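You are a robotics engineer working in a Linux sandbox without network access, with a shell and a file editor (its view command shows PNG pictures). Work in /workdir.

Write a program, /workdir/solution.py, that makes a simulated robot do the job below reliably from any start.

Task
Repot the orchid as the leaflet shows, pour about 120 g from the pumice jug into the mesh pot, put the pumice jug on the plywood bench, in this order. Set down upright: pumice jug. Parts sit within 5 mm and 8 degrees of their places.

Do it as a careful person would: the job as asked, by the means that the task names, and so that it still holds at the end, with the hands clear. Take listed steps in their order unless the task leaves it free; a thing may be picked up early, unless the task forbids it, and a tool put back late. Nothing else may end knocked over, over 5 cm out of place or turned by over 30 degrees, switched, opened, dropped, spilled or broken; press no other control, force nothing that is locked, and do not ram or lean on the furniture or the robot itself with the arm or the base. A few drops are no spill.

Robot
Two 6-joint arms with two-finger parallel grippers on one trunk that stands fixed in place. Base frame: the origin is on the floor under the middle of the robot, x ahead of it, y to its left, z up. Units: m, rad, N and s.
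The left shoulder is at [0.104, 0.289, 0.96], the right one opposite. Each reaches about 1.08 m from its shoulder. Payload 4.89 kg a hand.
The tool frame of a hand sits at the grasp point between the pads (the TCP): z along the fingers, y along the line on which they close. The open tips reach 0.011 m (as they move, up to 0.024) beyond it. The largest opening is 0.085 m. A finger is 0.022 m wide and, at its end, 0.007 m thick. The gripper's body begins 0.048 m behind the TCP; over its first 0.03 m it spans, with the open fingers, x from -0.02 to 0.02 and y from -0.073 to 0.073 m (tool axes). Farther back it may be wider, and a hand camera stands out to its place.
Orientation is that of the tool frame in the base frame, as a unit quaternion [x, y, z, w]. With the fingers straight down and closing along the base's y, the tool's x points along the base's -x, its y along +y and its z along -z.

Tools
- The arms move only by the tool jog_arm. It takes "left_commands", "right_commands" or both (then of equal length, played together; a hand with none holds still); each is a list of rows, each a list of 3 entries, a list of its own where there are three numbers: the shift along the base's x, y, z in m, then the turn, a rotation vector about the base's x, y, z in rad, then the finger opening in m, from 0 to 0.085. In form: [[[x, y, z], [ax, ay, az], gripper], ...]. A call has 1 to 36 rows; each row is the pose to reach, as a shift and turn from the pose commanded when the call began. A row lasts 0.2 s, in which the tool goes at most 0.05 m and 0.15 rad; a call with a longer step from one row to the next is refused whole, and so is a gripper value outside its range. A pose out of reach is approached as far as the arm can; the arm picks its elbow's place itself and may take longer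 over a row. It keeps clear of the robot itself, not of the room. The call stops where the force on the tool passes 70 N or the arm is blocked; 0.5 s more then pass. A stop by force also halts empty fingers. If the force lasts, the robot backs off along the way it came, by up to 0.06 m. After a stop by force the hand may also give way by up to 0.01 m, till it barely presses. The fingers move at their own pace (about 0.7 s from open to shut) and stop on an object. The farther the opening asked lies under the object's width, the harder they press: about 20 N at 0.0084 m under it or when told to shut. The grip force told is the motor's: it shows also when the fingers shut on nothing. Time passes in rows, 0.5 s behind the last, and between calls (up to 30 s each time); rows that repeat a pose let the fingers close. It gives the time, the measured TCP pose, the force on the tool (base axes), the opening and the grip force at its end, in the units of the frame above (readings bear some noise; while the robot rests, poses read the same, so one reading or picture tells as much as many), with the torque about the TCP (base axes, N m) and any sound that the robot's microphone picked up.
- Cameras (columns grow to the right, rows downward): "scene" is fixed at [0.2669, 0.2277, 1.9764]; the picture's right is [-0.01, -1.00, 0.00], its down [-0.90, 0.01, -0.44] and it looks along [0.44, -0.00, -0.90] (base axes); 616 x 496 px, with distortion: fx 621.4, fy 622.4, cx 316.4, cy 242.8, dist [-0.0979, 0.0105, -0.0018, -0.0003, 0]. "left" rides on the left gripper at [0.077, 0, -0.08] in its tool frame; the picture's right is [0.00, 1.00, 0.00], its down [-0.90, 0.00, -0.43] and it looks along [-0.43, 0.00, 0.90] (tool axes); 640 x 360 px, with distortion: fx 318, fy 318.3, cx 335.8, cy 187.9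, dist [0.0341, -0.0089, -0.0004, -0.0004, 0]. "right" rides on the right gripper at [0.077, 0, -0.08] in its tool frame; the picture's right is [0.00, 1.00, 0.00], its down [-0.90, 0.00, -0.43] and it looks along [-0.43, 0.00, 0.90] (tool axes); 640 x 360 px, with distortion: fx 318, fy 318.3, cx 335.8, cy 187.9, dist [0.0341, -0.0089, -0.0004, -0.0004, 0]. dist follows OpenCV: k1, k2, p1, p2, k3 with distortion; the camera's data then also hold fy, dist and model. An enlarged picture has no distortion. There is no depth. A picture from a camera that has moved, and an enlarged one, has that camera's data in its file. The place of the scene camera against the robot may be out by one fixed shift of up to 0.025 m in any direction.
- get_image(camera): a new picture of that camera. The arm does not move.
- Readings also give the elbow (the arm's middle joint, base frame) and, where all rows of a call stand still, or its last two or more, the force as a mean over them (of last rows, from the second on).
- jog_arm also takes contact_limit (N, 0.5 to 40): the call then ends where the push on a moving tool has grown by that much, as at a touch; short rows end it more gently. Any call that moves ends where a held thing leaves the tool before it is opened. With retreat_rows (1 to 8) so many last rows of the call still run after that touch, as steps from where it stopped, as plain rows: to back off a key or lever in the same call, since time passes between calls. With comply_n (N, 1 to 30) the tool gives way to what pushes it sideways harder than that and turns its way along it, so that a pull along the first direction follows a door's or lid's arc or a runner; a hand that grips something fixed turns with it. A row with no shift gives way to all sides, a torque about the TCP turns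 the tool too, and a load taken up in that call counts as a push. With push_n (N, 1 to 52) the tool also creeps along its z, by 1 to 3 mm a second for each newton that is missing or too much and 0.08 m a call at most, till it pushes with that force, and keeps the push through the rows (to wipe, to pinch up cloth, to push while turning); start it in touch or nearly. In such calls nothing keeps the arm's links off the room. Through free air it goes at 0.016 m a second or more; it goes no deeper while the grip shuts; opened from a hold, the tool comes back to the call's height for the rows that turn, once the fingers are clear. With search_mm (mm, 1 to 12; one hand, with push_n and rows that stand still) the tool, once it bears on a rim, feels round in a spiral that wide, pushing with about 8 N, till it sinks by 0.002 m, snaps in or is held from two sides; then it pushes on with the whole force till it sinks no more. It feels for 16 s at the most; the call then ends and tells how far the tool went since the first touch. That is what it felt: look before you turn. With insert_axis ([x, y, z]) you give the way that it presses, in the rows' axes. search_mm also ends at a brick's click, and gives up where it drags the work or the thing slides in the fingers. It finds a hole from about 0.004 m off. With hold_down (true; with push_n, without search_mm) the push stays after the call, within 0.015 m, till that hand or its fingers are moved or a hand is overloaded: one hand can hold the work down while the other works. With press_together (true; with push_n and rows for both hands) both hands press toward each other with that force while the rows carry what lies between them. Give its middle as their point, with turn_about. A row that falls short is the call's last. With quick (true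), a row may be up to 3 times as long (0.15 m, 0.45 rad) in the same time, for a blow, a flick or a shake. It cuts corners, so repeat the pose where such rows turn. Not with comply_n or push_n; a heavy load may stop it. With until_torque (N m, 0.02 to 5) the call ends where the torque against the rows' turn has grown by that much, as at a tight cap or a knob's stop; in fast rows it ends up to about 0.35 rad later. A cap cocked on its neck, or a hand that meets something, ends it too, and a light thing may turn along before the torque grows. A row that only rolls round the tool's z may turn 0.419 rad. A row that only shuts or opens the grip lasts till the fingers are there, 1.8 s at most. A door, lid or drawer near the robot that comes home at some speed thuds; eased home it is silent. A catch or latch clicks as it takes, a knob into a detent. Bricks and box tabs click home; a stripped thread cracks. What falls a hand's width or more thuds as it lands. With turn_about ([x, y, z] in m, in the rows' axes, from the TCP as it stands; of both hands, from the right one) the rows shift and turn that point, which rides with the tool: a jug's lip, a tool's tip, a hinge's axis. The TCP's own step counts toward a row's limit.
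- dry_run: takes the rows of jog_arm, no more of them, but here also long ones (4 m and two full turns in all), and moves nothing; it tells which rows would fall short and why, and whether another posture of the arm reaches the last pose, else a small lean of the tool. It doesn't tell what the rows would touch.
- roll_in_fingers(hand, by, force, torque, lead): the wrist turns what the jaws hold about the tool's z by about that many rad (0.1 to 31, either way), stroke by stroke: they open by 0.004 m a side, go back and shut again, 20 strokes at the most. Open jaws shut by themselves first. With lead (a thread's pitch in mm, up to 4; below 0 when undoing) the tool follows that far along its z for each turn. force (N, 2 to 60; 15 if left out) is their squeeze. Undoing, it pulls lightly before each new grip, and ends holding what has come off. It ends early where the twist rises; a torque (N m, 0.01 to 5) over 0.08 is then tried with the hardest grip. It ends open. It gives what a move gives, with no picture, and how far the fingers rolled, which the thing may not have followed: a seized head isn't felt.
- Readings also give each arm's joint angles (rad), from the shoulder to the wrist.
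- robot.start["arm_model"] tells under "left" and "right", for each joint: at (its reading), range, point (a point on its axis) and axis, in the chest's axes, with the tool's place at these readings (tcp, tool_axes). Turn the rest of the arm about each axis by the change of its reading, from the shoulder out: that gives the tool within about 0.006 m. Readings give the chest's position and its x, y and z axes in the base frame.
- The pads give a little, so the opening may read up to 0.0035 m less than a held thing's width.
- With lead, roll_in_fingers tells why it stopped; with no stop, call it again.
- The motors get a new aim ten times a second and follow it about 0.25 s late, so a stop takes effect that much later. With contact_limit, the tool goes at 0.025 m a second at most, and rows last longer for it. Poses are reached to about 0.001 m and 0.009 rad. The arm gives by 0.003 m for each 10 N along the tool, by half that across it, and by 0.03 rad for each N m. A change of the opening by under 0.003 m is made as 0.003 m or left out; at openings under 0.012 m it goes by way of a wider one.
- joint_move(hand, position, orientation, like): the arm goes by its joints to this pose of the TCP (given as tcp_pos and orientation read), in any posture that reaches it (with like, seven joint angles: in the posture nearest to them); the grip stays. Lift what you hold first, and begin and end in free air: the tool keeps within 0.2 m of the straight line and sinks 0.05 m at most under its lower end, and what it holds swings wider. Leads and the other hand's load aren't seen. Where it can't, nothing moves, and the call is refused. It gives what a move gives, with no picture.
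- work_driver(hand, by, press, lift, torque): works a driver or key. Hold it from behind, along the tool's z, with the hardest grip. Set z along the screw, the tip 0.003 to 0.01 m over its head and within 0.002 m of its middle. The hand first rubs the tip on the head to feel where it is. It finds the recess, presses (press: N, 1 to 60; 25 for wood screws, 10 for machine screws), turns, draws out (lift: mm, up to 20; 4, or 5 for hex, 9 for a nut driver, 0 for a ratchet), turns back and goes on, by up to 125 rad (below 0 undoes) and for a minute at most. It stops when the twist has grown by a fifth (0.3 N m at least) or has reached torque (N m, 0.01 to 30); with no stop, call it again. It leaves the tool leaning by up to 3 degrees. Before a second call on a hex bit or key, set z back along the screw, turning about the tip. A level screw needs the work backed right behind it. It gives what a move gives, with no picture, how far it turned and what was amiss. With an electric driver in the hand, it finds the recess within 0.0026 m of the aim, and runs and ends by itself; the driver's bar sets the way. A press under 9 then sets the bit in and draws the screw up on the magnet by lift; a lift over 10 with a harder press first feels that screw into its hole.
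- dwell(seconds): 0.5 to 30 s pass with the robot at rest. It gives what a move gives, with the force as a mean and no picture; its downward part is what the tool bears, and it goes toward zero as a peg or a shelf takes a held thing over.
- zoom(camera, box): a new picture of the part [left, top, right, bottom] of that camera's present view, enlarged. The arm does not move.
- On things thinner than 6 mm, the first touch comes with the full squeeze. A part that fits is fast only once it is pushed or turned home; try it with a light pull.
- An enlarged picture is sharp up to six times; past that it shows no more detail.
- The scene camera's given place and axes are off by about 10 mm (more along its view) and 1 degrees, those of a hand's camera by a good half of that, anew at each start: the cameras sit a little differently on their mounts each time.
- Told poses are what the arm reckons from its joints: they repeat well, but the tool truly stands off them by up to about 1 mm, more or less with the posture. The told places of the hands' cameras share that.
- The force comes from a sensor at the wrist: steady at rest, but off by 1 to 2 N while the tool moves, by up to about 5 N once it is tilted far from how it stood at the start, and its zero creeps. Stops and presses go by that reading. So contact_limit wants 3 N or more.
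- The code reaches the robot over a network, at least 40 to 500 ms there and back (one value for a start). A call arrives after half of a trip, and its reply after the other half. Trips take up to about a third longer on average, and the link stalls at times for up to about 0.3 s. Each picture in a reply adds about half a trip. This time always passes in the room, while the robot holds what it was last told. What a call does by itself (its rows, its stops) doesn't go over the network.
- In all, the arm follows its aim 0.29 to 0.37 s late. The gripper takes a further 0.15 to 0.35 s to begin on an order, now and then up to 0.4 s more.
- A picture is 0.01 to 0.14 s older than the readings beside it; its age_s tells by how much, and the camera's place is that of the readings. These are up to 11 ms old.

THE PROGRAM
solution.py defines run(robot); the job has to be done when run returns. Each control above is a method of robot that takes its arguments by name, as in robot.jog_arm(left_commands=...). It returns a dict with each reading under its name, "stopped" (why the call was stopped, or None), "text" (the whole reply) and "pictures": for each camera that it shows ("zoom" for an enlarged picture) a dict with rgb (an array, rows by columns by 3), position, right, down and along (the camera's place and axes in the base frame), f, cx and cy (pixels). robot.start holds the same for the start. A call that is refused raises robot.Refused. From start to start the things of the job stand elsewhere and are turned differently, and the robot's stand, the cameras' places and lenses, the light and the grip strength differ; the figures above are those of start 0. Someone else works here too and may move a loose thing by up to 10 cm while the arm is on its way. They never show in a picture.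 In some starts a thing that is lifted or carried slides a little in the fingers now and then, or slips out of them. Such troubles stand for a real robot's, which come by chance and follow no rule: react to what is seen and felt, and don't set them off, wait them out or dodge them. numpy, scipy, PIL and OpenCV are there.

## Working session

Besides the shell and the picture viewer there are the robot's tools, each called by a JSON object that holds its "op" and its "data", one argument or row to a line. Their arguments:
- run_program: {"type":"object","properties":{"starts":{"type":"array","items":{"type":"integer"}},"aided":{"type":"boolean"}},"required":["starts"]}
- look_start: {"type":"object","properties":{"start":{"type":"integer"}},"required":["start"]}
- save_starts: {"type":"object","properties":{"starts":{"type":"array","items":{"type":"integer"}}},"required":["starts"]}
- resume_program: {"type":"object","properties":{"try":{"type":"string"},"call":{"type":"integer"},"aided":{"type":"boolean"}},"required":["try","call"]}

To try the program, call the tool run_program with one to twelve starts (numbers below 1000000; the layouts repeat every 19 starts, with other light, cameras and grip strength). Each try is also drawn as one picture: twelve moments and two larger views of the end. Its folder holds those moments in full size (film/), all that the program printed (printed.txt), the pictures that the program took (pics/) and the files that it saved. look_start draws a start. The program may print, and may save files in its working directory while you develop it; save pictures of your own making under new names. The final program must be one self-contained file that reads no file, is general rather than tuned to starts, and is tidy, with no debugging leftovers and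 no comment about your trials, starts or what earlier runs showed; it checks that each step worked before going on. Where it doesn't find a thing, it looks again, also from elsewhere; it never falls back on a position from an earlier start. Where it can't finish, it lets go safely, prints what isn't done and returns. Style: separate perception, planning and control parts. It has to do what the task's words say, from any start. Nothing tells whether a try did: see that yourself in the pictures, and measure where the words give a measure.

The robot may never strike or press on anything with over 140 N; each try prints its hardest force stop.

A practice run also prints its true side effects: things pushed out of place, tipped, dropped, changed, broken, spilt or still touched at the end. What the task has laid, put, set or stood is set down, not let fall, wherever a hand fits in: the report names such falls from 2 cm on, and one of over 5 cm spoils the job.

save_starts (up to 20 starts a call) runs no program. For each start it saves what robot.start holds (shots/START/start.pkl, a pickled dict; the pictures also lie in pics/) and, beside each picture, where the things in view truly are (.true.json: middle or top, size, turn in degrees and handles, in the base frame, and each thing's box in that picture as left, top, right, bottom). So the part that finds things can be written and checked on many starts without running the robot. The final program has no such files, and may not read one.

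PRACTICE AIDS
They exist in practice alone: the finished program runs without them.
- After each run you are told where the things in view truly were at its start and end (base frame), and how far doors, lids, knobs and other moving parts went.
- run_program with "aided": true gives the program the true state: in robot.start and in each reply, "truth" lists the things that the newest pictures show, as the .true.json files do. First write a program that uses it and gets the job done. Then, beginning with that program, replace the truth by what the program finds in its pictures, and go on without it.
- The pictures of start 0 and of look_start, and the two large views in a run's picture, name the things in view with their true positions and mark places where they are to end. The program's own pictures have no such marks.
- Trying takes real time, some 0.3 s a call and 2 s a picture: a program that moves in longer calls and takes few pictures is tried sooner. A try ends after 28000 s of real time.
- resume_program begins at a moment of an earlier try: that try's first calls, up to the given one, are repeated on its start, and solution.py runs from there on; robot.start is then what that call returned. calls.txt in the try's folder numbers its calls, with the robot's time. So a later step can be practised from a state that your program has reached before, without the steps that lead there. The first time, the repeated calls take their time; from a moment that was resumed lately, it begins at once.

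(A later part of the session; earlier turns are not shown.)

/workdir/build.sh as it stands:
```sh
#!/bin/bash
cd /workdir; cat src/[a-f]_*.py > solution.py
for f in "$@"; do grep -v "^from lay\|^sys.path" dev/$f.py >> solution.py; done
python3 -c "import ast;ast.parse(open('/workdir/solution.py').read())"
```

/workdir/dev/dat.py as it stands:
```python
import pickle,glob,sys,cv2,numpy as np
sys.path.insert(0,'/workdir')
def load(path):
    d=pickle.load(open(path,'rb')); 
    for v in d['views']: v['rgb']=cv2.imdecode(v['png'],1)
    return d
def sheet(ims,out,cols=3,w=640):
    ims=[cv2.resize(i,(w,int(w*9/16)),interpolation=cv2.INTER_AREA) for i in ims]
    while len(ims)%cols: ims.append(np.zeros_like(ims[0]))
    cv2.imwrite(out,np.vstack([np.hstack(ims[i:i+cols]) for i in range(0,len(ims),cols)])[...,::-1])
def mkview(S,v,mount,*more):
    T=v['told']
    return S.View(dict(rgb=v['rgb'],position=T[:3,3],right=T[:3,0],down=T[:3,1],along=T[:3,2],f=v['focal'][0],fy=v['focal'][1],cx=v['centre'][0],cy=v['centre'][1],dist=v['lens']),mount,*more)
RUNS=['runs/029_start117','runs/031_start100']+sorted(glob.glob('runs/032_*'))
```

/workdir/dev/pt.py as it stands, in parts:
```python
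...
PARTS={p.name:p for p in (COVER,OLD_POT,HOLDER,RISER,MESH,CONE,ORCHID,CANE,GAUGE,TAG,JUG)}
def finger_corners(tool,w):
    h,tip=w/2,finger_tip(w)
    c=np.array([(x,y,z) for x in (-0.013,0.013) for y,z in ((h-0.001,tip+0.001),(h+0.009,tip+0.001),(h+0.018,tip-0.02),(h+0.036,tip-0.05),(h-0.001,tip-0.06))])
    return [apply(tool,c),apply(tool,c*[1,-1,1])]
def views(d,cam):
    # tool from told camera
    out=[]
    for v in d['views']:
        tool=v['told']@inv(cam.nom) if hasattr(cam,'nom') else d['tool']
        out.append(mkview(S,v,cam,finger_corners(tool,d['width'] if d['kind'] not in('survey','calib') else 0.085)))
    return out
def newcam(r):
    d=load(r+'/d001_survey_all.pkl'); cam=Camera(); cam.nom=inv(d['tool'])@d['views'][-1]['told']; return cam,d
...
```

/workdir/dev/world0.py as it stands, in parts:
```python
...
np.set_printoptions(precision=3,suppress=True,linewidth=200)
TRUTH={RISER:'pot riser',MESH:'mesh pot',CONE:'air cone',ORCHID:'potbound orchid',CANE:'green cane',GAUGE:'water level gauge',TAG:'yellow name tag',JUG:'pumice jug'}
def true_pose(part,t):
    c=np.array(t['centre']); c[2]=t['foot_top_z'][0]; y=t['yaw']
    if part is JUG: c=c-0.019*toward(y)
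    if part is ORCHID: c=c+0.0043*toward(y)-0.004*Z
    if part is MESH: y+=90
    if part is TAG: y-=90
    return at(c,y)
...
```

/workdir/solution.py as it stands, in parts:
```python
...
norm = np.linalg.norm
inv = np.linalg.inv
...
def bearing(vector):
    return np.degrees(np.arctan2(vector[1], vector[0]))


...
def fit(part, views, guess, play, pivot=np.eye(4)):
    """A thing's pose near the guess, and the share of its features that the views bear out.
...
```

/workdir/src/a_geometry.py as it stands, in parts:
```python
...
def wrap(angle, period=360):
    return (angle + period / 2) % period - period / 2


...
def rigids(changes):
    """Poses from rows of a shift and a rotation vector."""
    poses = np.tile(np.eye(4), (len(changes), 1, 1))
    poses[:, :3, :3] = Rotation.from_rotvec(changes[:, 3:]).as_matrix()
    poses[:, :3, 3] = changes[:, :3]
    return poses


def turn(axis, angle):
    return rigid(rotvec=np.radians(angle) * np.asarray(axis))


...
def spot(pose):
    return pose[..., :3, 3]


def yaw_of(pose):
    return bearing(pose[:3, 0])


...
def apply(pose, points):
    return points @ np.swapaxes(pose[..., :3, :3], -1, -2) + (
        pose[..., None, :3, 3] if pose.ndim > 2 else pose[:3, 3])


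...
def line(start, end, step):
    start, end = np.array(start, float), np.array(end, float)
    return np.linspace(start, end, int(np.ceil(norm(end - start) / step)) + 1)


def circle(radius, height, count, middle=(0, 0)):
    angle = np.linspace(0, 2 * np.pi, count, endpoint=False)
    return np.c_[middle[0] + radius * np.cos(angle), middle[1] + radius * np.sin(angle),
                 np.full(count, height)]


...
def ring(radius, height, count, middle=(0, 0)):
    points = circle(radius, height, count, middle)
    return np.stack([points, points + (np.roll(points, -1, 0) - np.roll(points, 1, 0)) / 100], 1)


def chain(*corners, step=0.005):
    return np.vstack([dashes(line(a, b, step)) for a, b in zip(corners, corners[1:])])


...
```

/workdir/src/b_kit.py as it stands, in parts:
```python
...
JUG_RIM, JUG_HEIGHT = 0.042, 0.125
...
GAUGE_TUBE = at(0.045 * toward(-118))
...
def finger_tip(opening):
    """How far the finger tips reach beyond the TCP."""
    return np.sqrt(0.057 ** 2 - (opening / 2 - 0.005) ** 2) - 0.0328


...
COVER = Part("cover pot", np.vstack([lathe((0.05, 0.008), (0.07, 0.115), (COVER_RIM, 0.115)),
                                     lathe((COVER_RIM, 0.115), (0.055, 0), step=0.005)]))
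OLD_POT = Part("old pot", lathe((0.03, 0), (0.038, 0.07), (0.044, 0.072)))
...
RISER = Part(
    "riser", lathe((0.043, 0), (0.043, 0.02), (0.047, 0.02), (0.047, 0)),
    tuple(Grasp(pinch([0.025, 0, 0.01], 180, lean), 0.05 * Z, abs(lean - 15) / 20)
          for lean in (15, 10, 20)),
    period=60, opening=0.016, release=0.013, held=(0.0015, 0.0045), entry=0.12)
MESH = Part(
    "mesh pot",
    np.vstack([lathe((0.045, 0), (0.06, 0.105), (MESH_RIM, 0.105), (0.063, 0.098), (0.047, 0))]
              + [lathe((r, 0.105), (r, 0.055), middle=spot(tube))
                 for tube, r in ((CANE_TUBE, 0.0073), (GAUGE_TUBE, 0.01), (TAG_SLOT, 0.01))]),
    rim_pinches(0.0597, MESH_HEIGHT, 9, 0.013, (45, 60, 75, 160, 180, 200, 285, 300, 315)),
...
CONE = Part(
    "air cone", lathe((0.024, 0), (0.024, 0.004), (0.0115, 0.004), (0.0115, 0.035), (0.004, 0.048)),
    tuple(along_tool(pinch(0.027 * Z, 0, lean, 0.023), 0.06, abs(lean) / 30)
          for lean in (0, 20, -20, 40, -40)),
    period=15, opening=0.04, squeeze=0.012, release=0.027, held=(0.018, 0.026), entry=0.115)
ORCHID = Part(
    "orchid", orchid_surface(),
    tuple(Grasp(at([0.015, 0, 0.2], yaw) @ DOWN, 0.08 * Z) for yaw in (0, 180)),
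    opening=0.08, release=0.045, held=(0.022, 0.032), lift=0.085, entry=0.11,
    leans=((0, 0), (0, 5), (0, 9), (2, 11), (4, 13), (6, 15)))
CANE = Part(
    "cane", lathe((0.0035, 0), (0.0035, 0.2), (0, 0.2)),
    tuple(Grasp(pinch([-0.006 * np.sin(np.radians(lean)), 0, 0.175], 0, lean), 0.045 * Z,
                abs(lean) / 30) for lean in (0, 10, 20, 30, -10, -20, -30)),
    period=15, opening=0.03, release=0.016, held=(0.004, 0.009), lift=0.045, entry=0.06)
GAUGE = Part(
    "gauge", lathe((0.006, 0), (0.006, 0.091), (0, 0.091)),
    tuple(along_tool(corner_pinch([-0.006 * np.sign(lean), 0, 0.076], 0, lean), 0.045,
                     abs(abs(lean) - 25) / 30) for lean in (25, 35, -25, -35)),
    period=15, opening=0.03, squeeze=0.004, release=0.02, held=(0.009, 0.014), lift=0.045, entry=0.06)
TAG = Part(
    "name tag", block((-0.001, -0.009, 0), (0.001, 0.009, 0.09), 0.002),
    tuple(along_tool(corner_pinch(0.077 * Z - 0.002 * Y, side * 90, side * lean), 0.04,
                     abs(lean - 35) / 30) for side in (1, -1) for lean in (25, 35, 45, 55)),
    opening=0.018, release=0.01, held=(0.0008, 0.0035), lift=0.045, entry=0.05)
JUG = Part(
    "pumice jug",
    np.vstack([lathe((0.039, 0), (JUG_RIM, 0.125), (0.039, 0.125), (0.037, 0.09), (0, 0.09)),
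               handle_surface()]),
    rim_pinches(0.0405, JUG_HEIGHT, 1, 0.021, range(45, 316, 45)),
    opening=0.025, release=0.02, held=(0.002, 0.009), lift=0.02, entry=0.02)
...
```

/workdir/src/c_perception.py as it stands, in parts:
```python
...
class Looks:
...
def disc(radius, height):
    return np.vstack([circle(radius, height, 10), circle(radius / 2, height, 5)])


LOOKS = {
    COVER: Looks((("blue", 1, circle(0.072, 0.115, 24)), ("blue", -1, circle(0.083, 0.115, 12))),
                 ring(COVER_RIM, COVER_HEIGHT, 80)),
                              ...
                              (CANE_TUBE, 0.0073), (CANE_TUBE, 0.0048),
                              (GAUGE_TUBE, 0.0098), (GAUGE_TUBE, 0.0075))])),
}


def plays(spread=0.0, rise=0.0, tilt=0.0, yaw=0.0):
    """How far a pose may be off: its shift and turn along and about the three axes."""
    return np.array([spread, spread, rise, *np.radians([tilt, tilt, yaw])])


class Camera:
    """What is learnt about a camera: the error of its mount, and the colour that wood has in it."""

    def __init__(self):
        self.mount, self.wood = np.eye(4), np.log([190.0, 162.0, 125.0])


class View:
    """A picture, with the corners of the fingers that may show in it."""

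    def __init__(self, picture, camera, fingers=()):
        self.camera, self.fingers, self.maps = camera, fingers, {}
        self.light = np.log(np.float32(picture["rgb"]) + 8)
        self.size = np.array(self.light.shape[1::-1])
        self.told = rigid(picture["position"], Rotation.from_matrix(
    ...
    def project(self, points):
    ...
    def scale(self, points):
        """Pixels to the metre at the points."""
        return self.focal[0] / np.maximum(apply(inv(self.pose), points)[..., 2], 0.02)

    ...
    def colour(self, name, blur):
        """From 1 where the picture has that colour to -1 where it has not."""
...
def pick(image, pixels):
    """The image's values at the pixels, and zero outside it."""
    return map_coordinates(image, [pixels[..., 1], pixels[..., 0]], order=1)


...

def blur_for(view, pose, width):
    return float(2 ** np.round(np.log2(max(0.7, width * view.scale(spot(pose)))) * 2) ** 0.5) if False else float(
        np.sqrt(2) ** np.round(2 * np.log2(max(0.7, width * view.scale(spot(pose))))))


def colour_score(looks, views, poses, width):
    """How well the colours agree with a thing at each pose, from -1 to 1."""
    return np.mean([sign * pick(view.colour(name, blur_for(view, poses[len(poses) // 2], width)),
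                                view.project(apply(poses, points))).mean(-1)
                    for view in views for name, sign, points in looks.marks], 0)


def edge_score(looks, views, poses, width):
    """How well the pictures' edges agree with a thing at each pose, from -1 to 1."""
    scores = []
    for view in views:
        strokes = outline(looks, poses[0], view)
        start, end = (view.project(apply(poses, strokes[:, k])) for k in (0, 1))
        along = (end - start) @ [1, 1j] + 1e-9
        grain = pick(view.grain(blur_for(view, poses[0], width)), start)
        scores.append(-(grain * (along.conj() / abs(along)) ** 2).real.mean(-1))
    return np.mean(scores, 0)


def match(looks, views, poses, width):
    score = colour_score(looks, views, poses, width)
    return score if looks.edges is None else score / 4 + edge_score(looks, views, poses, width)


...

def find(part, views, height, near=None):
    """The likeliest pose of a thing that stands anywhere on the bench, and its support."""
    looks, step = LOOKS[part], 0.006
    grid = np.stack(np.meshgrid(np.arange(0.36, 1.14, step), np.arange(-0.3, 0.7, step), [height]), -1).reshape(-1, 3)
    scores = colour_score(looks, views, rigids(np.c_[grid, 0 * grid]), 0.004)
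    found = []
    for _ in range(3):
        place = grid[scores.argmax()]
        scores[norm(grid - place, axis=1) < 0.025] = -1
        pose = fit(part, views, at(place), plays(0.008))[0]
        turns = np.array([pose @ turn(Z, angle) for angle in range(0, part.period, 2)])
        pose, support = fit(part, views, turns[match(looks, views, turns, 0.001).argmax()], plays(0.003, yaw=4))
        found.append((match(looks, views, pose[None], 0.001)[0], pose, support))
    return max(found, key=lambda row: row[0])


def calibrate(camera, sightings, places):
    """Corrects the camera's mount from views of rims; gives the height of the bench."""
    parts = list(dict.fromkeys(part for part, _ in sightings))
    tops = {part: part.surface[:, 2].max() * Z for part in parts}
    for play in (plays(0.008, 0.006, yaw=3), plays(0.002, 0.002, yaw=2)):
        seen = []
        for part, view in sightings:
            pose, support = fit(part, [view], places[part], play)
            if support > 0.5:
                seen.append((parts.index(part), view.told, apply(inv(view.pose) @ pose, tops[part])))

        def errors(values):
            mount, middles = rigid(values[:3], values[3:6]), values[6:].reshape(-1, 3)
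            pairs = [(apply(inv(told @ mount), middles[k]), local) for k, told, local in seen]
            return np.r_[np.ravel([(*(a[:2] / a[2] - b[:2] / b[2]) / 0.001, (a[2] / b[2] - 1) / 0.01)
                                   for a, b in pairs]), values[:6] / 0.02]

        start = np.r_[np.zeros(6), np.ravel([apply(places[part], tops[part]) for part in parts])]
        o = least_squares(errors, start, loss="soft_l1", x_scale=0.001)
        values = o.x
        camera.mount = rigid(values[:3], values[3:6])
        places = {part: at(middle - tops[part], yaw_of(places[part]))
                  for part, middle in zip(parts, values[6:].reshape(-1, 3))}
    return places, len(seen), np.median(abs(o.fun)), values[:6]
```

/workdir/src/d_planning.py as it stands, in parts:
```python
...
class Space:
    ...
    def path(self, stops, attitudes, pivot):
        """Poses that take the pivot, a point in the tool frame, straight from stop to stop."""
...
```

View /workdir/pics/t.png

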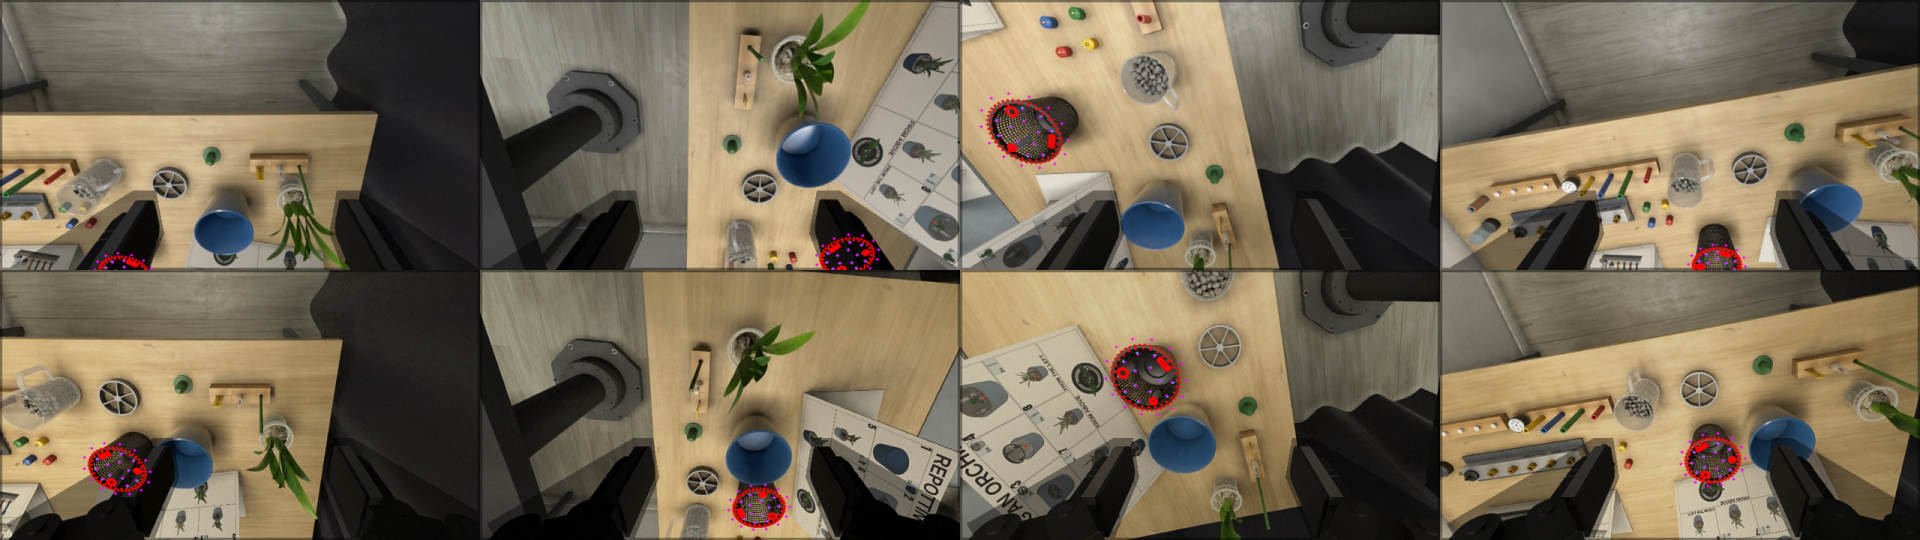

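```bash
cd /workdir; python3 - <<'E'
s=open('src/c_perception.py').read()
a=s.index("def blur_for"); b=s.index("def edge_score")
s=s[:a]+'''def blur_for(view, pose, width):
    """A width at the thing in pixels, in steps of half an octave so that the maps can be kept."""
    return float(2 ** (np.round(2 * np.log2(max(0.7, width * view.scale(spot(pose))))) / 2))


def colour_score(looks, views, poses, width):
    """How well the colours agree with a thing at each pose, from -1 to 1; the worst mark counts most."""
    scores = []
    for name, sign, points in looks.marks:
        agreed, shown = 0, 0.5
        for view in views:
            pixels = view.project(apply(poses, points))
            agreed += sign * pick(view.colour(name, blur_for(view, poses[len(poses) // 2], width)), pixels).mean(-1)
            shown += pick(view.clear, pixels).mean(-1)
        scores.append(agreed / shown)
    return (np.min(scores, 0) + np.mean(scores, 0)) / 2


'''+s[b:]
s=s.replace('''def plays(''','''def finger_corners(tool, opening):
    """The corners of four convex pieces that cover the fingers."""
    pad = ((-0.001, 0.001), (0.008, 0.001), (0.015, -0.02), (0.015, -0.04), (-0.001, -0.04))
    link = ((-0.001, -0.036), (0.022, -0.034), (0.036, -0.05), (0.036, -0.06), (-0.01, -0.06))
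    return [apply(tool, np.array([(x, side * (opening / 2 + y), finger_tip(opening) + z)
                                  for x in (-width, width) for y, z in piece]))
            for side in (1, -1) for piece, width in ((pad, 0.012), (link, 0.018))]


def plays(''')
s=s.replace("for play in (plays(0.008, 0.006, yaw=3), plays(0.002, 0.002, yaw=2)):","for play in (plays(0.008, 0.009, yaw=3), plays(0.002, 0.002, yaw=2)):")
open('src/c_perception.py','w').write(s)
s=open('dev/pt.py').read()
a=s.index("def finger_corners"); b=s.index("def views")
s=s[:a]+s[b:]
s+='''
CAL=lambda:pickle.load(open('/workdir/dev/cal.pkl','rb'))
def each(pattern,runs=RUNS):
    cal=CAL()
    for r in runs:
        cam,_=newcam(r); cam.mount,cam.wood=cal[r]
        for f in sorted(glob.glob(f'{r}/d*{pattern}*.pkl')):
            d=load(f); yield r[-3:]+' '+f.split('/')[-1][1:4],d,views(d,cam)
def rgb(v): return np.uint8(np.clip(np.exp(v.light)-8,0,255))
def plane(v,pose,u,w,half,res):
    a=np.arange(-half[0],half[0],res); b=np.arange(-half[1],half[1],res)
    P=apply(pose,a[None,:,None]*np.array(u)+b[:,None,None]*np.array(w))
    return cv2.remap(rgb(v),np.float32(v.project(P)),None,cv2.INTER_CUBIC)
def grid(im,half,res,step=0.01):
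    im=np.ascontiguousarray(im); ov=im.copy(); H,W=im.shape[:2]
    for k in range(-50,51):
        x=int(round((k*step+half[0])/res)); y=int(round((k*step+half[1])/res)); col=(255,0,0) if k==0 else (0,255,255) if k%5==0 else (255,255,255)
        cv2.line(ov,(x,0),(x,H),col,1); cv2.line(ov,(0,y),(W,y),col,1)
    return cv2.addWeighted(im,0.7,ov,0.3,0)
'''
open('dev/pt.py','w').write(s)
E
./build.sh world0; cat > dev/t_cal.py <<'E'
import sys; sys.path[:0]=['/workdir','/workdir/dev']
from pt import *
cal={}
for r in RUNS:
    t=time.time(); cam,d=newcam(r); V=views(d,cam)
    cam.wood=np.median(np.vstack([v.light[v.colour('wood',1.0)>0.5] for v in V]),0); V=views(d,cam)
    W={p:find(p,V,0.74)[1] for p in (COVER,RISER)}
    c=load(r+'/d002_calib_all.pkl'); sg=[(PARTS[n],v) for n,v in zip(c['parts'],views(c,cam))]+[(p,v) for p in W for v in V]
    W,n,res,m=calibrate(cam,sg,W); V=views(d,cam)
    sc,P,su=find(MESH,V,W[RISER][2,3]); T=d['places']['mesh pot']
    print(r[-3:],n,'%.2f'%res,m*1000,*[((spot(P)-spot(d['places'][p.name]))*1000) for p,P in W.items()],f"mesh {(spot(P)-spot(T))[:2]*1000} {wrap(yaw_of(P)-yaw_of(T)):.0f} {sc:.2f} {su:.2f} {time.time()-t:.0f}s")
    cal[r]=(cam.mount,cam.wood)
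pickle.dump(cal,open('/workdir/dev/cal.pkl','wb'))
E
python3 dev/t_cal.py
```

```text
117 11 0.36 [-4.1 -2.3  3.9  8.   7.2  2.1] [0.4 0.4 0.6] [0.2 0.4 0.4] mesh [ 1.  -0.3] -0 0.71 0.52 10s
100 5 0.26 [ 1.4 -2.4  7.6 -6.1  8.5 -2.3] [ 152.1 -152.1  -17.4] [ 0.2  0.7 -0.2] mesh [8.8 3.7] -1 0.42 0.26 10s
101 11 0.21 [ 2.3 -1.1  1.2 -1.2  5.6  1.9] [ 0.5 -0.3 -0. ] [ 0.  -0.8  0. ] mesh [ 1.4 -1. ] 1 0.50 0.47 10s
102 12 0.32 [-0.3 -2.1  2.4 15.5 -7.5 -4.3] [ 0.1 -0.2  0.6] [-0.4 -0.1  0.7] mesh [0.9 0.1] 2 0.56 0.38 10s
103 13 0.33 [ 3.1 -1.  -9.3 -1.1 -2.6  1.9] [ 0.4  1.5 -0.3] [0.5 1.3 0.3] mesh [ 1.1 -0. ] -0 0.75 0.42 10s
104 12 0.36 [-7.1 -0.6 14.3  3.2  4.7  1.3] [0.8 0.4 0.1] [-0.1  0.5  0.5] mesh [0.4 0.4] 0 0.54 0.45 10s
105 11 0.25 [ 0.7  3.9  3.3 -5.6  2.   4.6] [ 0.3 -0.7 -0. ] [ 0.7 -0.7  0.3] mesh [ 1.6 -0.5] 1 0.60 0.34 10s
106 12 0.27 [ -0.1   4.  -15.7   0.9  -0.7   0.2] [-0.1 -0.7 -0.1] [-0.3 -0.4 -0. ] mesh [ 0.5 -1. ] 1 0.69 0.47 9s
108 12 0.34 [-2.9  4.4 10.5 -9.8 -0.3 -4.1] [-0.9  0.   0.4] [-1.1  0.2  0.8] mesh [-0.6  0.2] 0 0.61 0.44 10s
109 10 0.09 [  0.    2.3  -7.2 -16.2  -0.7  -1.8] [ 0.4 -0.8 -0.4] [-0.1 -1.3 -0.3] mesh [ 1.1 -1.1] 0 0.57 0.34 10s
110 14 0.28 [ 5.6  1.  -6.4 -4.2 10.9  2.7] [-0.   0.5 -0.1] [ 0.5  0.2 -0.2] mesh [ 1.3 -0.2] -1 0.62 0.46 10s
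111 13 0.39 [ 1.7  1.3  5.7 -5.7  7.1  7.5] [-0.7  1.1 -0.9] [-1.5  0.5 -1.1] mesh [-1.2  0.4] -0 0.74 0.45 10s
114 11 0.24 [ 2.6 -3.7 -0.1  6.7 -0.2  3.4] [-0.9  0.9 -1.2] [-0.4  0.6 -1.6] mesh [0.3 1. ] 1 0.37 0.54 10s
```

```bash
cd /workdir; sed -i 's/(("blue", 1, circle(0.072, 0.115, 24)), ("blue", -1, circle(0.083, 0.115, 12)))/(("blue", 1, disc(0.064, 0.115)), ("blue", -1, circle(0.086, 0.115, 12)))/' src/c_perception.py; ./build.sh world0; python3 dev/t_cal.py | cut -c1-150 | head -3; cat > /tmp/d.py <<'E'
import sys; sys.path[:0]=['/workdir','/workdir/dev']
from pt import *
# orchid: mean green occupancy per voxel in orchid frame
xs=np.arange(-0.1,0.1,0.0015); ys=np.arange(-0.04,0.05,0.0015); zs=np.arange(0.05,0.27,0.0015)
G=np.stack(np.meshgrid(xs,ys,zs,indexing='ij'),-1).astype(np.float32); tot=0; cnt=0; n=0
for tag,d,V in each('look_orchid'):
    P=d['places']['orchid']
    from solution import true_pose
    P=true_pose(ORCHID,d['truth']['potbound orchid'])
    for v in V:
        px=v.project(apply(P,G.reshape(-1,3))); tot=tot+pick(v.colour('green',1.0),px); cnt=cnt+pick(v.clear,px); n+=1
O=(tot/np.maximum(cnt,8)).reshape(G.shape[:3]); np.save('/tmp/O.npy',O); print(n)
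f=lambda A:cv2.resize(np.uint8(np.clip((A-0.0)*255,0,255)),None,fx=5,fy=5,interpolation=cv2.INTER_CUBIC)
a=f(O.max(1).T[::-1]); b=f(O.max(0).T[::-1]); Y_=cv2.applyColorMap(cv2.resize(np.uint8(O.argmax(1).T[::-1]*255/len(ys)),None,fx=5,fy=5,interpolation=0),cv2.COLORMAP_JET)*(a>150)[...,None]
A=np.hstack([np.dstack([a]*3),np.dstack([b]*3),Y_]).astype(np.uint8).copy()
for k in range(-10,11,2): x=int((k*0.01+0.1)/0.0003); cv2.line(A,(x,0),(x,A.shape[0]),(0,90,0),1); cv2.putText(A,str(k*10),(x+2,12),0,0.4,(0,255,255))
for k in range(6,27,2): y=A.shape[0]-int((k*0.01-0.05)/0.0003); cv2.line(A,(0,y),(A.shape[1],y),(0,90,0),1); cv2.putText(A,str(k*10),(2,y-2),0,0.4,(0,255,255))
cv2.imwrite('pics/t.png',A)
E
python3 /tmp/d.py
```

```text
117 11 0.36 [-4.1 -2.3  3.9  8.1  7.3  2. ] [0.4 0.4 0.6] [0.2 0.4 0.4] mesh [ 1.  -0.3] -0 0.71 0.52 10s
100 5 0.24 [ 1.4 -2.3  7.6 -6.   8.5 -2.4] [ 23.1 -83.5  68.3] [ 0.2  0.7 -0.1] mesh [-20.2 375. ] -110 0.11 0.14 11s
101 11 0.26 [ 2.  -1.2  1.6 -1.4  6.7  1.6] [ 0.5 -0.3 -0.1] [ 0.3 -0.8 -0.3] mesh [ 1.2 -0.5] 1 0.50 0.45 10s
56
```

View /workdir/pics/t.png

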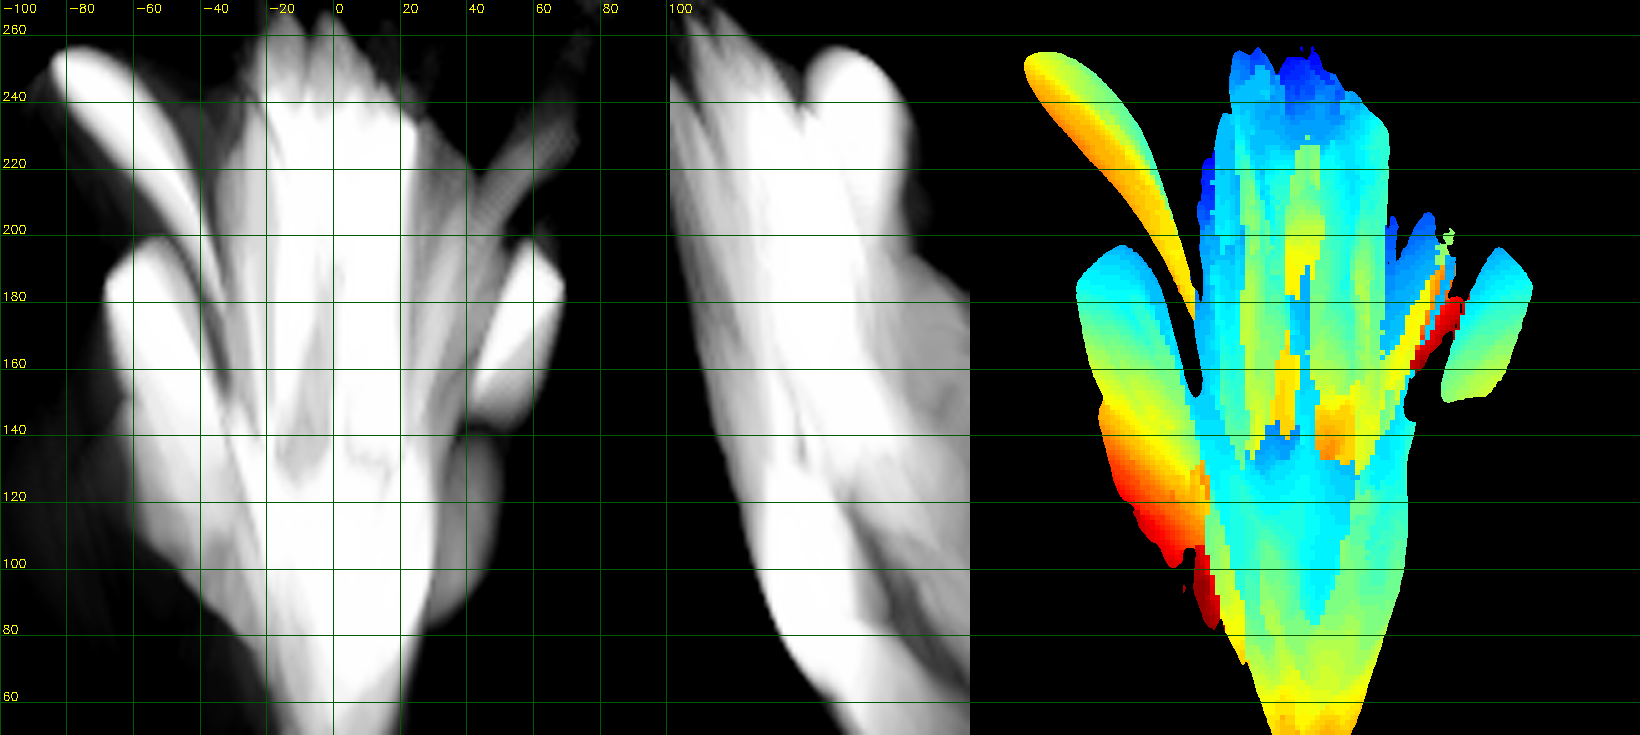

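```bash
cd /workdir; cat > /tmp/d.py <<'E'
import sys; sys.path[:0]=['/workdir','/workdir/dev']
from pt import *
r='runs/031_start100'; cam,d=newcam(r); V=views(d,cam)
cam.wood=np.median(np.vstack([v.light[v.colour('wood',1.0)>0.5] for v in V]),0); V=views(d,cam)
T=d['places']['cover pot']; sc,P,su=find(COVER,V,0.74); print(sc,(spot(P)-spot(T))*1000,su,yaw_of(P))
c=load(r+'/d002_calib_all.pkl')
for v in views(c,cam)[4:]+V:
    Q,s=fit(COVER,[v],P,plays(0.008,0.009,yaw=3)); print((spot(Q)-spot(T))*1000,s)
E
python3 /tmp/d.py; cat > /tmp/o.py <<'E'
import sys; sys.path[:0]=['/workdir','/workdir/dev']
from pt import *
from solution import true_pose
R=0.0015; xs=np.arange(-0.1,0.1,R); ys=np.arange(-0.04,0.05,R); zs=np.arange(0.06,0.27,R)
G=np.stack(np.meshgrid(xs,ys,zs,indexing='ij'),-1).astype(np.float32).reshape(-1,3); O=np.load('/tmp/O.npy')
groups={}
for pat in ('look_orchid','survey','near_orchid','look_cane','carried_cane','look_gauge','carried_gauge','look_nametag','carried_nametag'):
  for tag,d,V in each(pat):
    t=d['truth']['potbound orchid']
    if t['tilt']>0: continue
    P=true_pose(ORCHID,t)
    for i,v in enumerate(V):
        e=apply(inv(P),spot(v.pose))-0.17*Z; key=(int(bearing(e)//40),int(np.degrees(np.arctan2(norm(e[:2]),e[2]))//20))
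        px=v.project(apply(P,G)); g=groups.setdefault(key,[0,0,0]); c=pick(v.clear,px)*(apply(inv(v.pose)@P,G)[:,2]>0.05); g[0]=g[0]+(c-pick(v.colour('green',0.7),px)*c)/2; g[1]=g[1]+c; g[2]+=1
print({k:g[2] for k,g in groups.items()})
miss=np.array([g[0]/(g[1]+1.0) for g in groups.values()]); M=np.sort(miss,0)[-3:].mean(0).reshape(len(xs),len(ys),len(zs)); np.save('/tmp/M.npy',M); O=1-M
f=lambda A:cv2.resize(np.uint8(np.clip((A-0.2)*330,0,255)),None,fx=5,fy=5,interpolation=cv2.INTER_CUBIC)
a=f(O.max(1).T[::-1]); b=f(O.max(0).T[::-1]); Y_=cv2.applyColorMap(cv2.resize(np.uint8(O.argmax(1).T[::-1]*255/len(ys)),None,fx=5,fy=5,interpolation=0),cv2.COLORMAP_JET)*(a>80)[...,None]
A=np.hstack([np.dstack([a]*3),np.dstack([b]*3),Y_]).astype(np.uint8).copy()
for k in range(-10,11,2): x=int((k*0.01+0.1)/0.0003); cv2.line(A,(x,0),(x,A.shape[0]),(0,90,0),1); cv2.putText(A,str(k*10),(x+2,12),0,0.4,(0,255,255))
for k in range(6,27,2): y=A.shape[0]-int((k*0.01-0.06)/0.0003); cv2.line(A,(0,y),(A.shape[1],y),(0,90,0),1); cv2.putText(A,str(k*10),(2,y-2),0,0.4,(0,255,255))
cv2.imwrite('pics/t.png',A)
E
time python3 /tmp/o.py
```

```text
0.7114087464711683 [-1.5 -2.3  0. ] 0.3127936913394921 33.94309999459076
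[-3.8 -2.8  5.7] 0.8
[0.7 0.5 8. ] 0.7875
[ 4.4 -8.1 -4.6] 0.6140350877192983
[-5.3  0.4 -0.8] 0.6875
[ 8.2  4.3 -2.8] 0.575
[ 1.9 -0.6 -4. ] 0.6552878421411038
{(-2, 1): 27, (-4, 2): 17, (-4, 1): 12, (-3, 2): 27, (-1, 1): 7, (-3, 1): 10, (-2, 2): 40, (-1, 2): 15, (4, 1): 1, (0, 2): 16, (-4, 0): 11, (-5, 0): 6, (-2, 0): 3, (-3, 0): 25, (4, 0): 10, (-3, 3): 33, (-4, 3): 14, (3, 2): 13, (0, 1): 1, (-3, 4): 28, (-4, 4): 26, (-2, 3): 17}
real	0m46.894s
user	1m31.304s
sys	0m1.243s
```

View /workdir/pics/t.png

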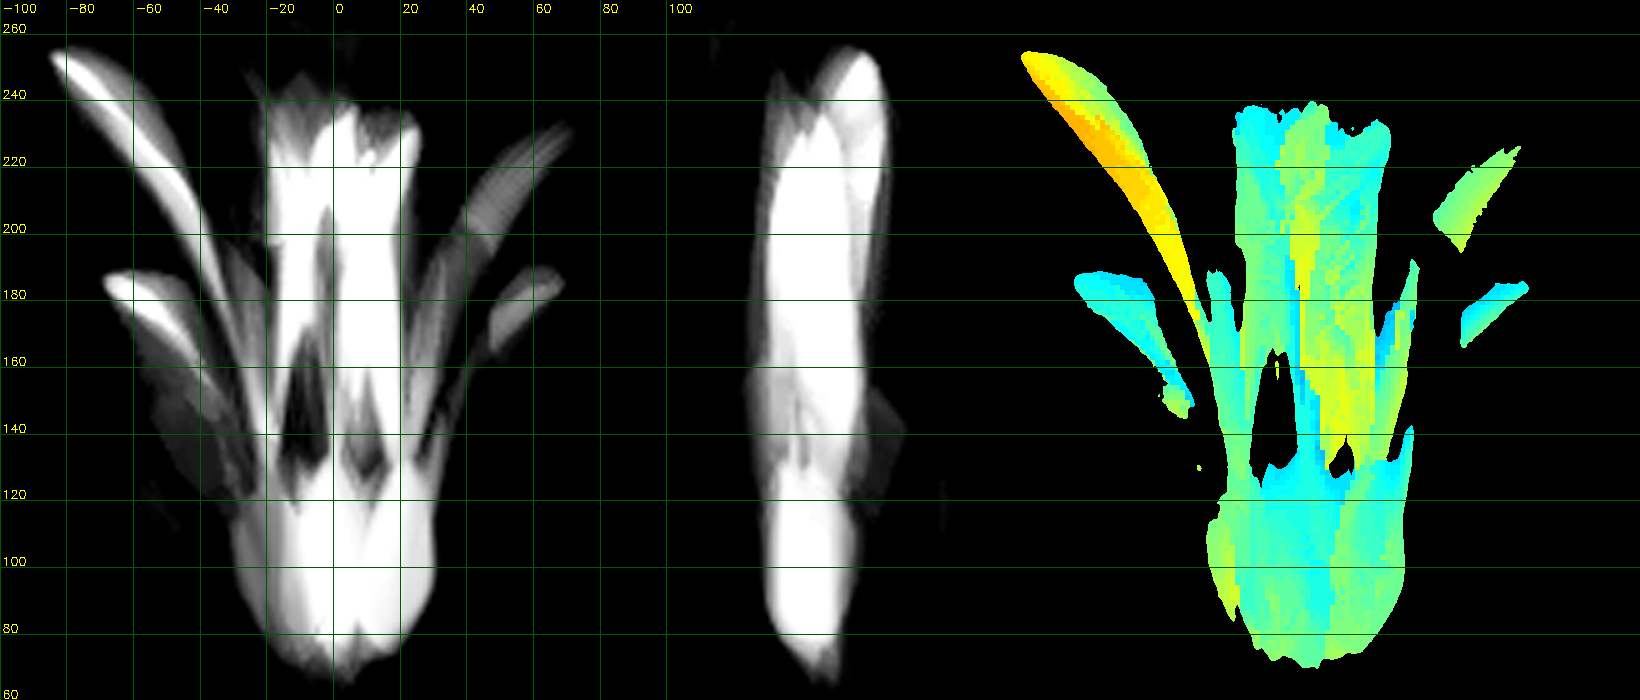

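```bash
cd /workdir; cat > /tmp/d.py <<'E'
import sys; sys.path[:0]=['/workdir','/workdir/dev']
from pt import *
from scipy.ndimage import gaussian_filter
R=0.0015; xs=np.arange(-0.1,0.1,R); ys=np.arange(-0.04,0.05,R); zs=np.arange(0.06,0.27,R); O=gaussian_filter(1-np.load('/tmp/M.npy'),1.0)
def best(x,z,r=3):
    i,k=int(round((x/1000+0.1)/R)),int(round((z/1000-0.06)/R)); B=O[i-r:i+r+1,:,k]; w=np.maximum(B-B.max()+0.08,0); 
    return (round(float((w.sum(1)@xs[i-r:i+r+1])/w.sum()*1000)),round(float((w.sum(0)@ys)/w.sum()*1000)),z),round(float(B.max()),2)
for L in ([(-81,251),(-69,238),(-54,218),(-38,190),(-28,162),(-20,140)],[(-65,184),(-55,177),(-44,163),(-33,146)],[(66,228),(55,217),(44,203),(31,175),(24,145)],[(64,183),(55,177),(49,168),(32,142)],[(3,230),(-10,215),(-11,185),(21,226),(10,190),(2,140)],[(-20,105),(0,100),(20,103),(2,80)]):
    print([best(*p) for p in L])
r='runs/031_start100'; cam,d=newcam(r); V=views(d,cam)
cam.wood=np.median(np.vstack([v.light[v.colour('wood',1.0)>0.5] for v in V]),0); V=views(d,cam)
W={p:find(p,V,0.74)[1] for p in (COVER,RISER)}
c=load(r+'/d002_calib_all.pkl'); sg=[(PARTS[n],v) for n,v in zip(c['parts'],views(c,cam))]+[(p,v) for p in W for v in V]
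f=S.fit
def g(part,*a):
    P,s=f(part,*a); print(part.name[:3],(spot(a[1])-spot(d['places'][part.name]))*1000,(spot(P)-spot(d['places'][part.name]))*1000,round(s,2),end=' | '); return P,s
S.fit=g; calibrate(cam,sg,W)
E
python3 /tmp/d.py
```

```text
[((-80, 16, 251), 0.73), ((-68, 16, 238), 0.87), ((-51, 18, 218), 0.91), ((-38, 15, 190), 0.7), ((-25, 0, 162), 0.58), ((-20, 2, 140), 0.8)]
[((-63, -5, 184), 0.77), ((-55, -4, 177), 0.96), ((-44, -2, 163), 0.58), ((-36, 6, 146), 0.4)]
[((65, 6, 228), 0.24), ((55, 6, 217), 0.39), ((44, 6, 203), 0.49), ((30, 1, 175), 0.46), ((20, 7, 145), 0.73)]
[((61, -6, 183), 0.45), ((55, -4, 177), 0.49), ((49, 0, 168), 0.39), ((30, 0, 142), 0.33)]
[((1, 5, 230), 0.94), ((-10, 1, 215), 0.97), ((-11, 2, 185), 0.98), ((21, -2, 226), 0.81), ((11, 2, 190), 0.99), ((1, -4, 140), 0.72)]
[((-16, 2, 105), 0.65), ((0, -2, 100), 1.0), ((17, 2, 103), 0.96), ((0, 1, 80), 0.95)]
ris [ 131.4 -112.6    0. ] [ 131.4 -112.6    0. ] 0.0 | ris [ 131.4 -112.6    0. ] [ 131.4 -112.6    0. ] 0.0 | ris [ 131.4 -112.6    0. ] [ 131.4 -112.6    0. ] 0.0 | ris [ 131.4 -112.6    0. ] [ 131.4 -112.6    0. ] 0.0 | cov [-1.5 -2.3  0. ] [-3.8 -2.8  5.7] 0.8 | cov [-1.5 -2.3  0. ] [0.7 0.5 8. ] 0.79 | cov [-1.5 -2.3  0. ] [ 4.4 -8.1 -4.6] 0.61 | cov [-1.5 -2.3  0. ] [-5.3  0.4 -0.8] 0.69 | cov [-1.5 -2.3  0. ] [ 8.2  4.3 -2.8] 0.57 | cov [-1.5 -2.3  0. ] [ 1.9 -0.6 -4. ] 0.66 | ris [ 131.4 -112.6    0. ] [ 156.8 -117.1    3.2] 0.22 | ris [ 131.4 -112.6    0. ] [123.7 -98.4  -9.4] 0.17 | ris [ 131.4 -112.6    0. ] [ 132.6 -110.2   17.9] 0.19 | ris [ 131.4 -112.6    0. ] [ 144.7 -116.8    2.1] 0.18 | ris [112.2 -78.6   1.3] [112.2 -78.6   1.3] 0.0 | ris [112.2 -78.6   1.3] [112.2 -78.6   1.3] 0.0 | ris [112.2 -78.6   1.3] [112.2 -78.6   1.3] 0.0 | ris [112.2 -78.6   1.3] [112.2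 -78.6   1.3] 0.0 | cov [-0.8  1.2  1.9] [-1.4  1.1  2.3] 0.86 | cov [-0.8  1.2  1.9] [-1.2  1.3  2.4] 0.9 | cov [-0.8  1.2  1.9] [-1.3 -0.5  2.9] 0.75 | cov [-0.8  1.2  1.9] [-0.3  0.  -1.1] 0.71 | cov [-0.8  1.2  1.9] [ 1.1  3.2 -1. ] 0.46 | cov [-0.8  1.2  1.9] [-0.8 -0.5  3.8] 0.69 | ris [112.2 -78.6   1.3] [115.5 -80.8   4.4] 0.15 | ris [112.2 -78.6   1.3] [109.4 -79.7   2.5] 0.16 | ris [112.2 -78.6   1.3] [113.1 -77.9   1.8] 0.08 | ris [112.2 -78.6   1.3] [116.5 -80.8   3.2] 0.16 | 
```

```bash
cd /workdir; python3 - <<'E'
s=open('src/c_perception.py').read()
s=s.replace('''(GAUGE_TUBE, 0.0098), (GAUGE_TUBE, 0.0075))])),
}''','''(GAUGE_TUBE, 0.0098), (GAUGE_TUBE, 0.0075))])),
    CONE: Looks((("green", 1, np.vstack([disc(0.02, 0.004), line(0.01 * Z, 0.046 * Z, 0.007)])),
                 ("green", -1, circle(0.031, 0, 14))),
                np.vstack([ring(0.024, 0.0035, 40), ring(0.005, 0.048, 12)]), ((0.0115, 0.006, 0.028),)),
    OLD_POT: Looks((("grey", 1, circle(0.04, 0.072, 24)),),
                   np.vstack([ring(0.042, 0.072, 40), ring(0.037, 0.072, 40)])),
    ORCHID: Looks((("green", 1, midribs(0, 1, 2, 3)), ("green", 1, midribs(4, 5, 6)),
                   ("green", -1, np.array([(x, y, z) for x, z in ((-0.098, 0.25), (-0.084, 0.18), (0.088, 0.225), (0.082, 0.18))
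                                           for y in (-0.015, 0.015)])))),
    CANE: Looks((("green", 1, line(0.04 * Z, 0.197 * Z, 0.008)),
                 ("green", -1, np.vstack([circle(0.018, z, 6) for z in (0.06, 0.12, 0.18)]))),
                ring(0.0035, 0.2, 12), ((0.0035, 0.035, 0.2),)),
    GAUGE: Looks((("wood", -1, line(0.035 * Z, 0.075 * Z, 0.004)),),
                 ring(0.006, 0.091, 12), ((0.006, 0.03, 0.09),)),
    TAG: Looks((("yellow", 1, np.vstack([line((0, y, 0.04), (0, y, 0.087), 0.008) for y in (-0.007, 0.007)])),),
               chain((0, -0.009, 0.032), (0, -0.009, 0.09), (0, 0.009, 0.09), (0, 0.009, 0.032), step=0.003)),
    JUG: Looks((("grey", 1, np.vstack([disc(0.03, 0.03), disc(0.03, 0.06)])),
                ("grey", 1, line((0.05, 0, 0.103), (0.072, 0, 0.098), 0.004)),
                ("grey", -1, np.vstack([circle(0.06, 0, 14), circle(0.055, 0.125, 14)]))),
               np.vstack([ring(JUG_RIM, JUG_HEIGHT, 40), ring(0.039, JUG_HEIGHT, 40)]
                         + [chain((0.047, y, 0.103), (0.066, y, 0.102), (0.0745, y, 0.093), (0.0745, y, 0.04), step=0.004)
                            for y in (-0.0055, 0.0055)]), ((0.0405, 0.005, 0.12),)),
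}''')
s=s.replace('''LOOKS = {''','''def midribs(*which):
    """Points along some of the orchid's leaves."""
    leaves = (((-82, 16, 251), (-68, 16, 238), (-52, 17, 218), (-38, 14, 190)),
              ((-66, -5, 184), (-55, -4, 177), (-44, -2, 163)),
              ((70, 6, 229), (55, 6, 217), (44, 6, 203)),
              ((66, -6, 183), (55, -4, 177), (47, -1, 166)),
              ((-12, 1, 218), (-11, 2, 185), (-19, 2, 140), (-17, 2, 95)),
              ((2, 5, 230), (1, -3, 140), (0, -2, 82)),
              ((21, -2, 226), (11, 2, 190), (19, 4, 140), (18, 2, 95)))
    return np.vstack([chain(*np.array(leaves[k]) / 1000, step=0.008 if k < 4 else 0.025)[:, 0] for k in which])


LOOKS = {''')
a=s.index("def find("); b=s.index("def calibrate")
s=s[:a]+'''def find(part, views, height, middle=(0.75, 0.2), radius=0.5):
    """The likeliest pose of a thing that stands on the bench, and its support."""
    looks, ways = LOOKS[part], np.arange(-radius, radius, 0.006)
    poses = rigids(np.array([(middle[0] + x, middle[1] + y, height, 0, 0, 0) for x in ways for y in ways]))
    poses = poses[np.argsort(-colour_score(looks, views, poses, 0.004))[:1200]]
    scores, found = match(looks, views, poses, 0.003), []
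    for _ in range(3):
        pose = poses[scores.argmax()]
        scores[norm(spot(poses) - spot(pose), axis=1) < 0.025] = -1
        for play in (plays(0.006, yaw=4), plays(0.003, yaw=3)):
            turns = np.array([pose @ turn(Z, angle) for angle in range(0, part.period, 2)])
            pose, support = fit(part, views, turns[match(looks, views, turns, 0.0014).argmax()], play)
        found.append((match(looks, views, pose[None], 0.001)[0], pose, support))
    return max(found, key=lambda row: row[0])


'''+s[b:]
s=s.replace("values[:6] / 0.02]","(values - start) / 0.02]")
open('src/c_perception.py','w').write(s)
E
./build.sh world0; cat > dev/t_cal.py <<'E'
import sys; sys.path[:0]=['/workdir','/workdir/dev']
from pt import *
cal={}
for r in RUNS:
    t=time.time(); cam,d=newcam(r); V=views(d,cam)
    cam.wood=np.median(np.vstack([v.light[v.colour('wood',1.0)>0.5] for v in V]),0); V=views(d,cam)
    W={COVER:find(COVER,V,0.74)[1]}
    W,n,res,m0=calibrate(cam,[(COVER,v) for v in V],W); V=views(d,cam); e0=(spot(W[COVER])-spot(d['places']['cover pot']))*1000
    o=[]
    for p in (RISER,MESH,CONE,ORCHID,CANE,TAG,JUG):
        sc,P,su=find(p,V,W[COVER][2,3]+(0.006 if p in (CANE,TAG) else 0.004 if p is ORCHID else 0)); T=d['places'][p.name]; W[p]=P
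        o.append(f"{p.name[:4]} {norm((spot(P)-spot(T))[:2])*1000:3.0f} {wrap(yaw_of(P)-yaw_of(T),p.period if p is not TAG else 180):4.0f} {sc:.2f} {su:.2f}")
    c=load(r+'/d002_calib_all.pkl'); sg=[(PARTS[n],v) for n,v in zip(c['parts'],views(c,cam))]+[(p,v) for p in (COVER,RISER) for v in V]
    W,n2,res,m=calibrate(cam,sg,W)
    print(r[-3:],n,n2,e0.round(),' | '.join(o),f"{time.time()-t:.0f}s",flush=True)
    cal[r]=(cam.mount,cam.wood)
pickle.dump(cal,open('/workdir/dev/cal.pkl','wb'))
E
python3 dev/t_cal.py
```

```text
117 4 12 [7. 2. 0.] rise   6    0 0.40 0.62 | mesh   8    0 0.62 0.36 | air    6   -7 0.45 0.45 | orch 549   57 0.11 0.11 | cane   4   -0 0.36 0.20 | name   6   -1 0.39 0.88 | pumi   6   -1 0.29 0.29 20s
100 4 12 [-0.  3.  9.] rise   4    1 0.56 0.22 | mesh   3   -0 0.70 0.34 | air    3   -4 0.74 0.48 | orch 577   72 0.10 0.10 | cane   2   -2 0.63 0.26 | name 573  -36 0.01 0.10 | pumi   2    1 0.30 0.30 21s
101 4 11 [-2. -1.  3.] rise   1   -0 0.76 0.36 | mesh   1    0 0.44 0.34 | air    4    3 0.61 0.43 | orch  21  149 0.46 0.46 | cane   4   -2 0.65 0.32 | name 478  -22 0.01 0.10 | pumi   1    1 0.45 0.25 22s
102 4 10 [-1.  1.  3.] rise   1    0 0.77 0.34 | mesh   0    1 0.56 0.31 | air    1    3 0.63 0.53 | orch 608  141 0.11 0.11 | cane   2    0 0.51 0.27 | name 736   20 0.01 0.10 | pumi 203  111 0.22 0.24 21s
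103 3 13 [ 1.  2. -5.] rise   2   -0 0.72 0.54 | mesh   1    0 0.75 0.52 | air    2   -0 0.78 0.66 | orch 680   80 0.10 0.10 | cane   1   -7 0.44 0.22 | name 798   56 0.01 0.10 | pumi   2    1 0.51 0.30 22s
104 3 12 [-0.  1. 11.] rise   1    0 0.76 0.42 | mesh   1    0 0.53 0.31 | air    1    0 0.68 0.60 | orch 574   97 0.10 0.10 | cane   1   -0 0.56 0.29 | name 733   12 0.01 0.10 | pumi 512  105 0.14 0.13 21s
105 4 11 [-0.  0.  4.] rise   1    1 0.75 0.32 | mesh   1    0 0.63 0.25 | air    3    3 0.62 0.37 | orch 617   73 0.10 0.10 | cane   3   -2 0.47 0.25 | name 604  -12 0.01 0.10 | pumi 387   55 0.13 0.11 20s
106 4 13 [-1.  0. -7.] rise   1   -0 0.73 0.38 | mesh   1    1 0.68 0.33 | air    2   -5 0.77 0.51 | orch 623  122 0.10 0.10 | cane   2    7 0.66 0.28 | name 641  -52 0.01 0.05 | pumi   1   -2 0.29 0.30 21s
108 4 12 [-1.  2.  7.] rise   1    1 0.78 0.35 | mesh   2    1 0.62 0.33 | air    2   -7 0.74 0.61 | orch  33   80 0.29 0.29 | cane   1   -2 0.61 0.27 | name 570  -26 0.01 0.10 | pumi   1   -0 0.31 0.27 21s
109 3 10 [ -0.  -2. -11.] rise   2   -0 0.76 0.30 | mesh   2    1 0.56 0.27 | air    3   -1 0.77 0.54 | orch  28   99 0.25 0.25 | cane 174    3 0.28 0.22 | name 555  -70 0.01 0.10 | pumi   5    2 0.47 0.29 22s
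110 4 14 [ 1.  0. -8.] rise   0   -0 0.77 0.44 | mesh   2   -1 0.62 0.36 | air    1   -0 0.66 0.52 | orch  24  136 0.34 0.34 | cane   0   -2 0.42 0.30 | name 659   79 0.30 0.91 | pumi   2    2 0.48 0.27 21s
111 4 13 [-2.  0.  5.] rise   2   -0 0.80 0.50 | mesh   2   -0 0.75 0.39 | air    2    2 0.80 0.64 | orch 605  119 0.10 0.10 | cane   1   -6 0.70 0.32 | name 597  -28 0.01 0.10 | pumi  16  107 0.16 0.16 20s
114 4 11 [-0.  0. -1.] rise   1   -0 0.79 0.48 | mesh   1   -0 0.36 0.53 | air    1    3 0.76 0.71 | orch  30  106 0.21 0.21 | cane   1    0 0.53 0.40 | name 647    5 0.26 0.83 | pumi   0   -0 0.48 0.26 20s
```

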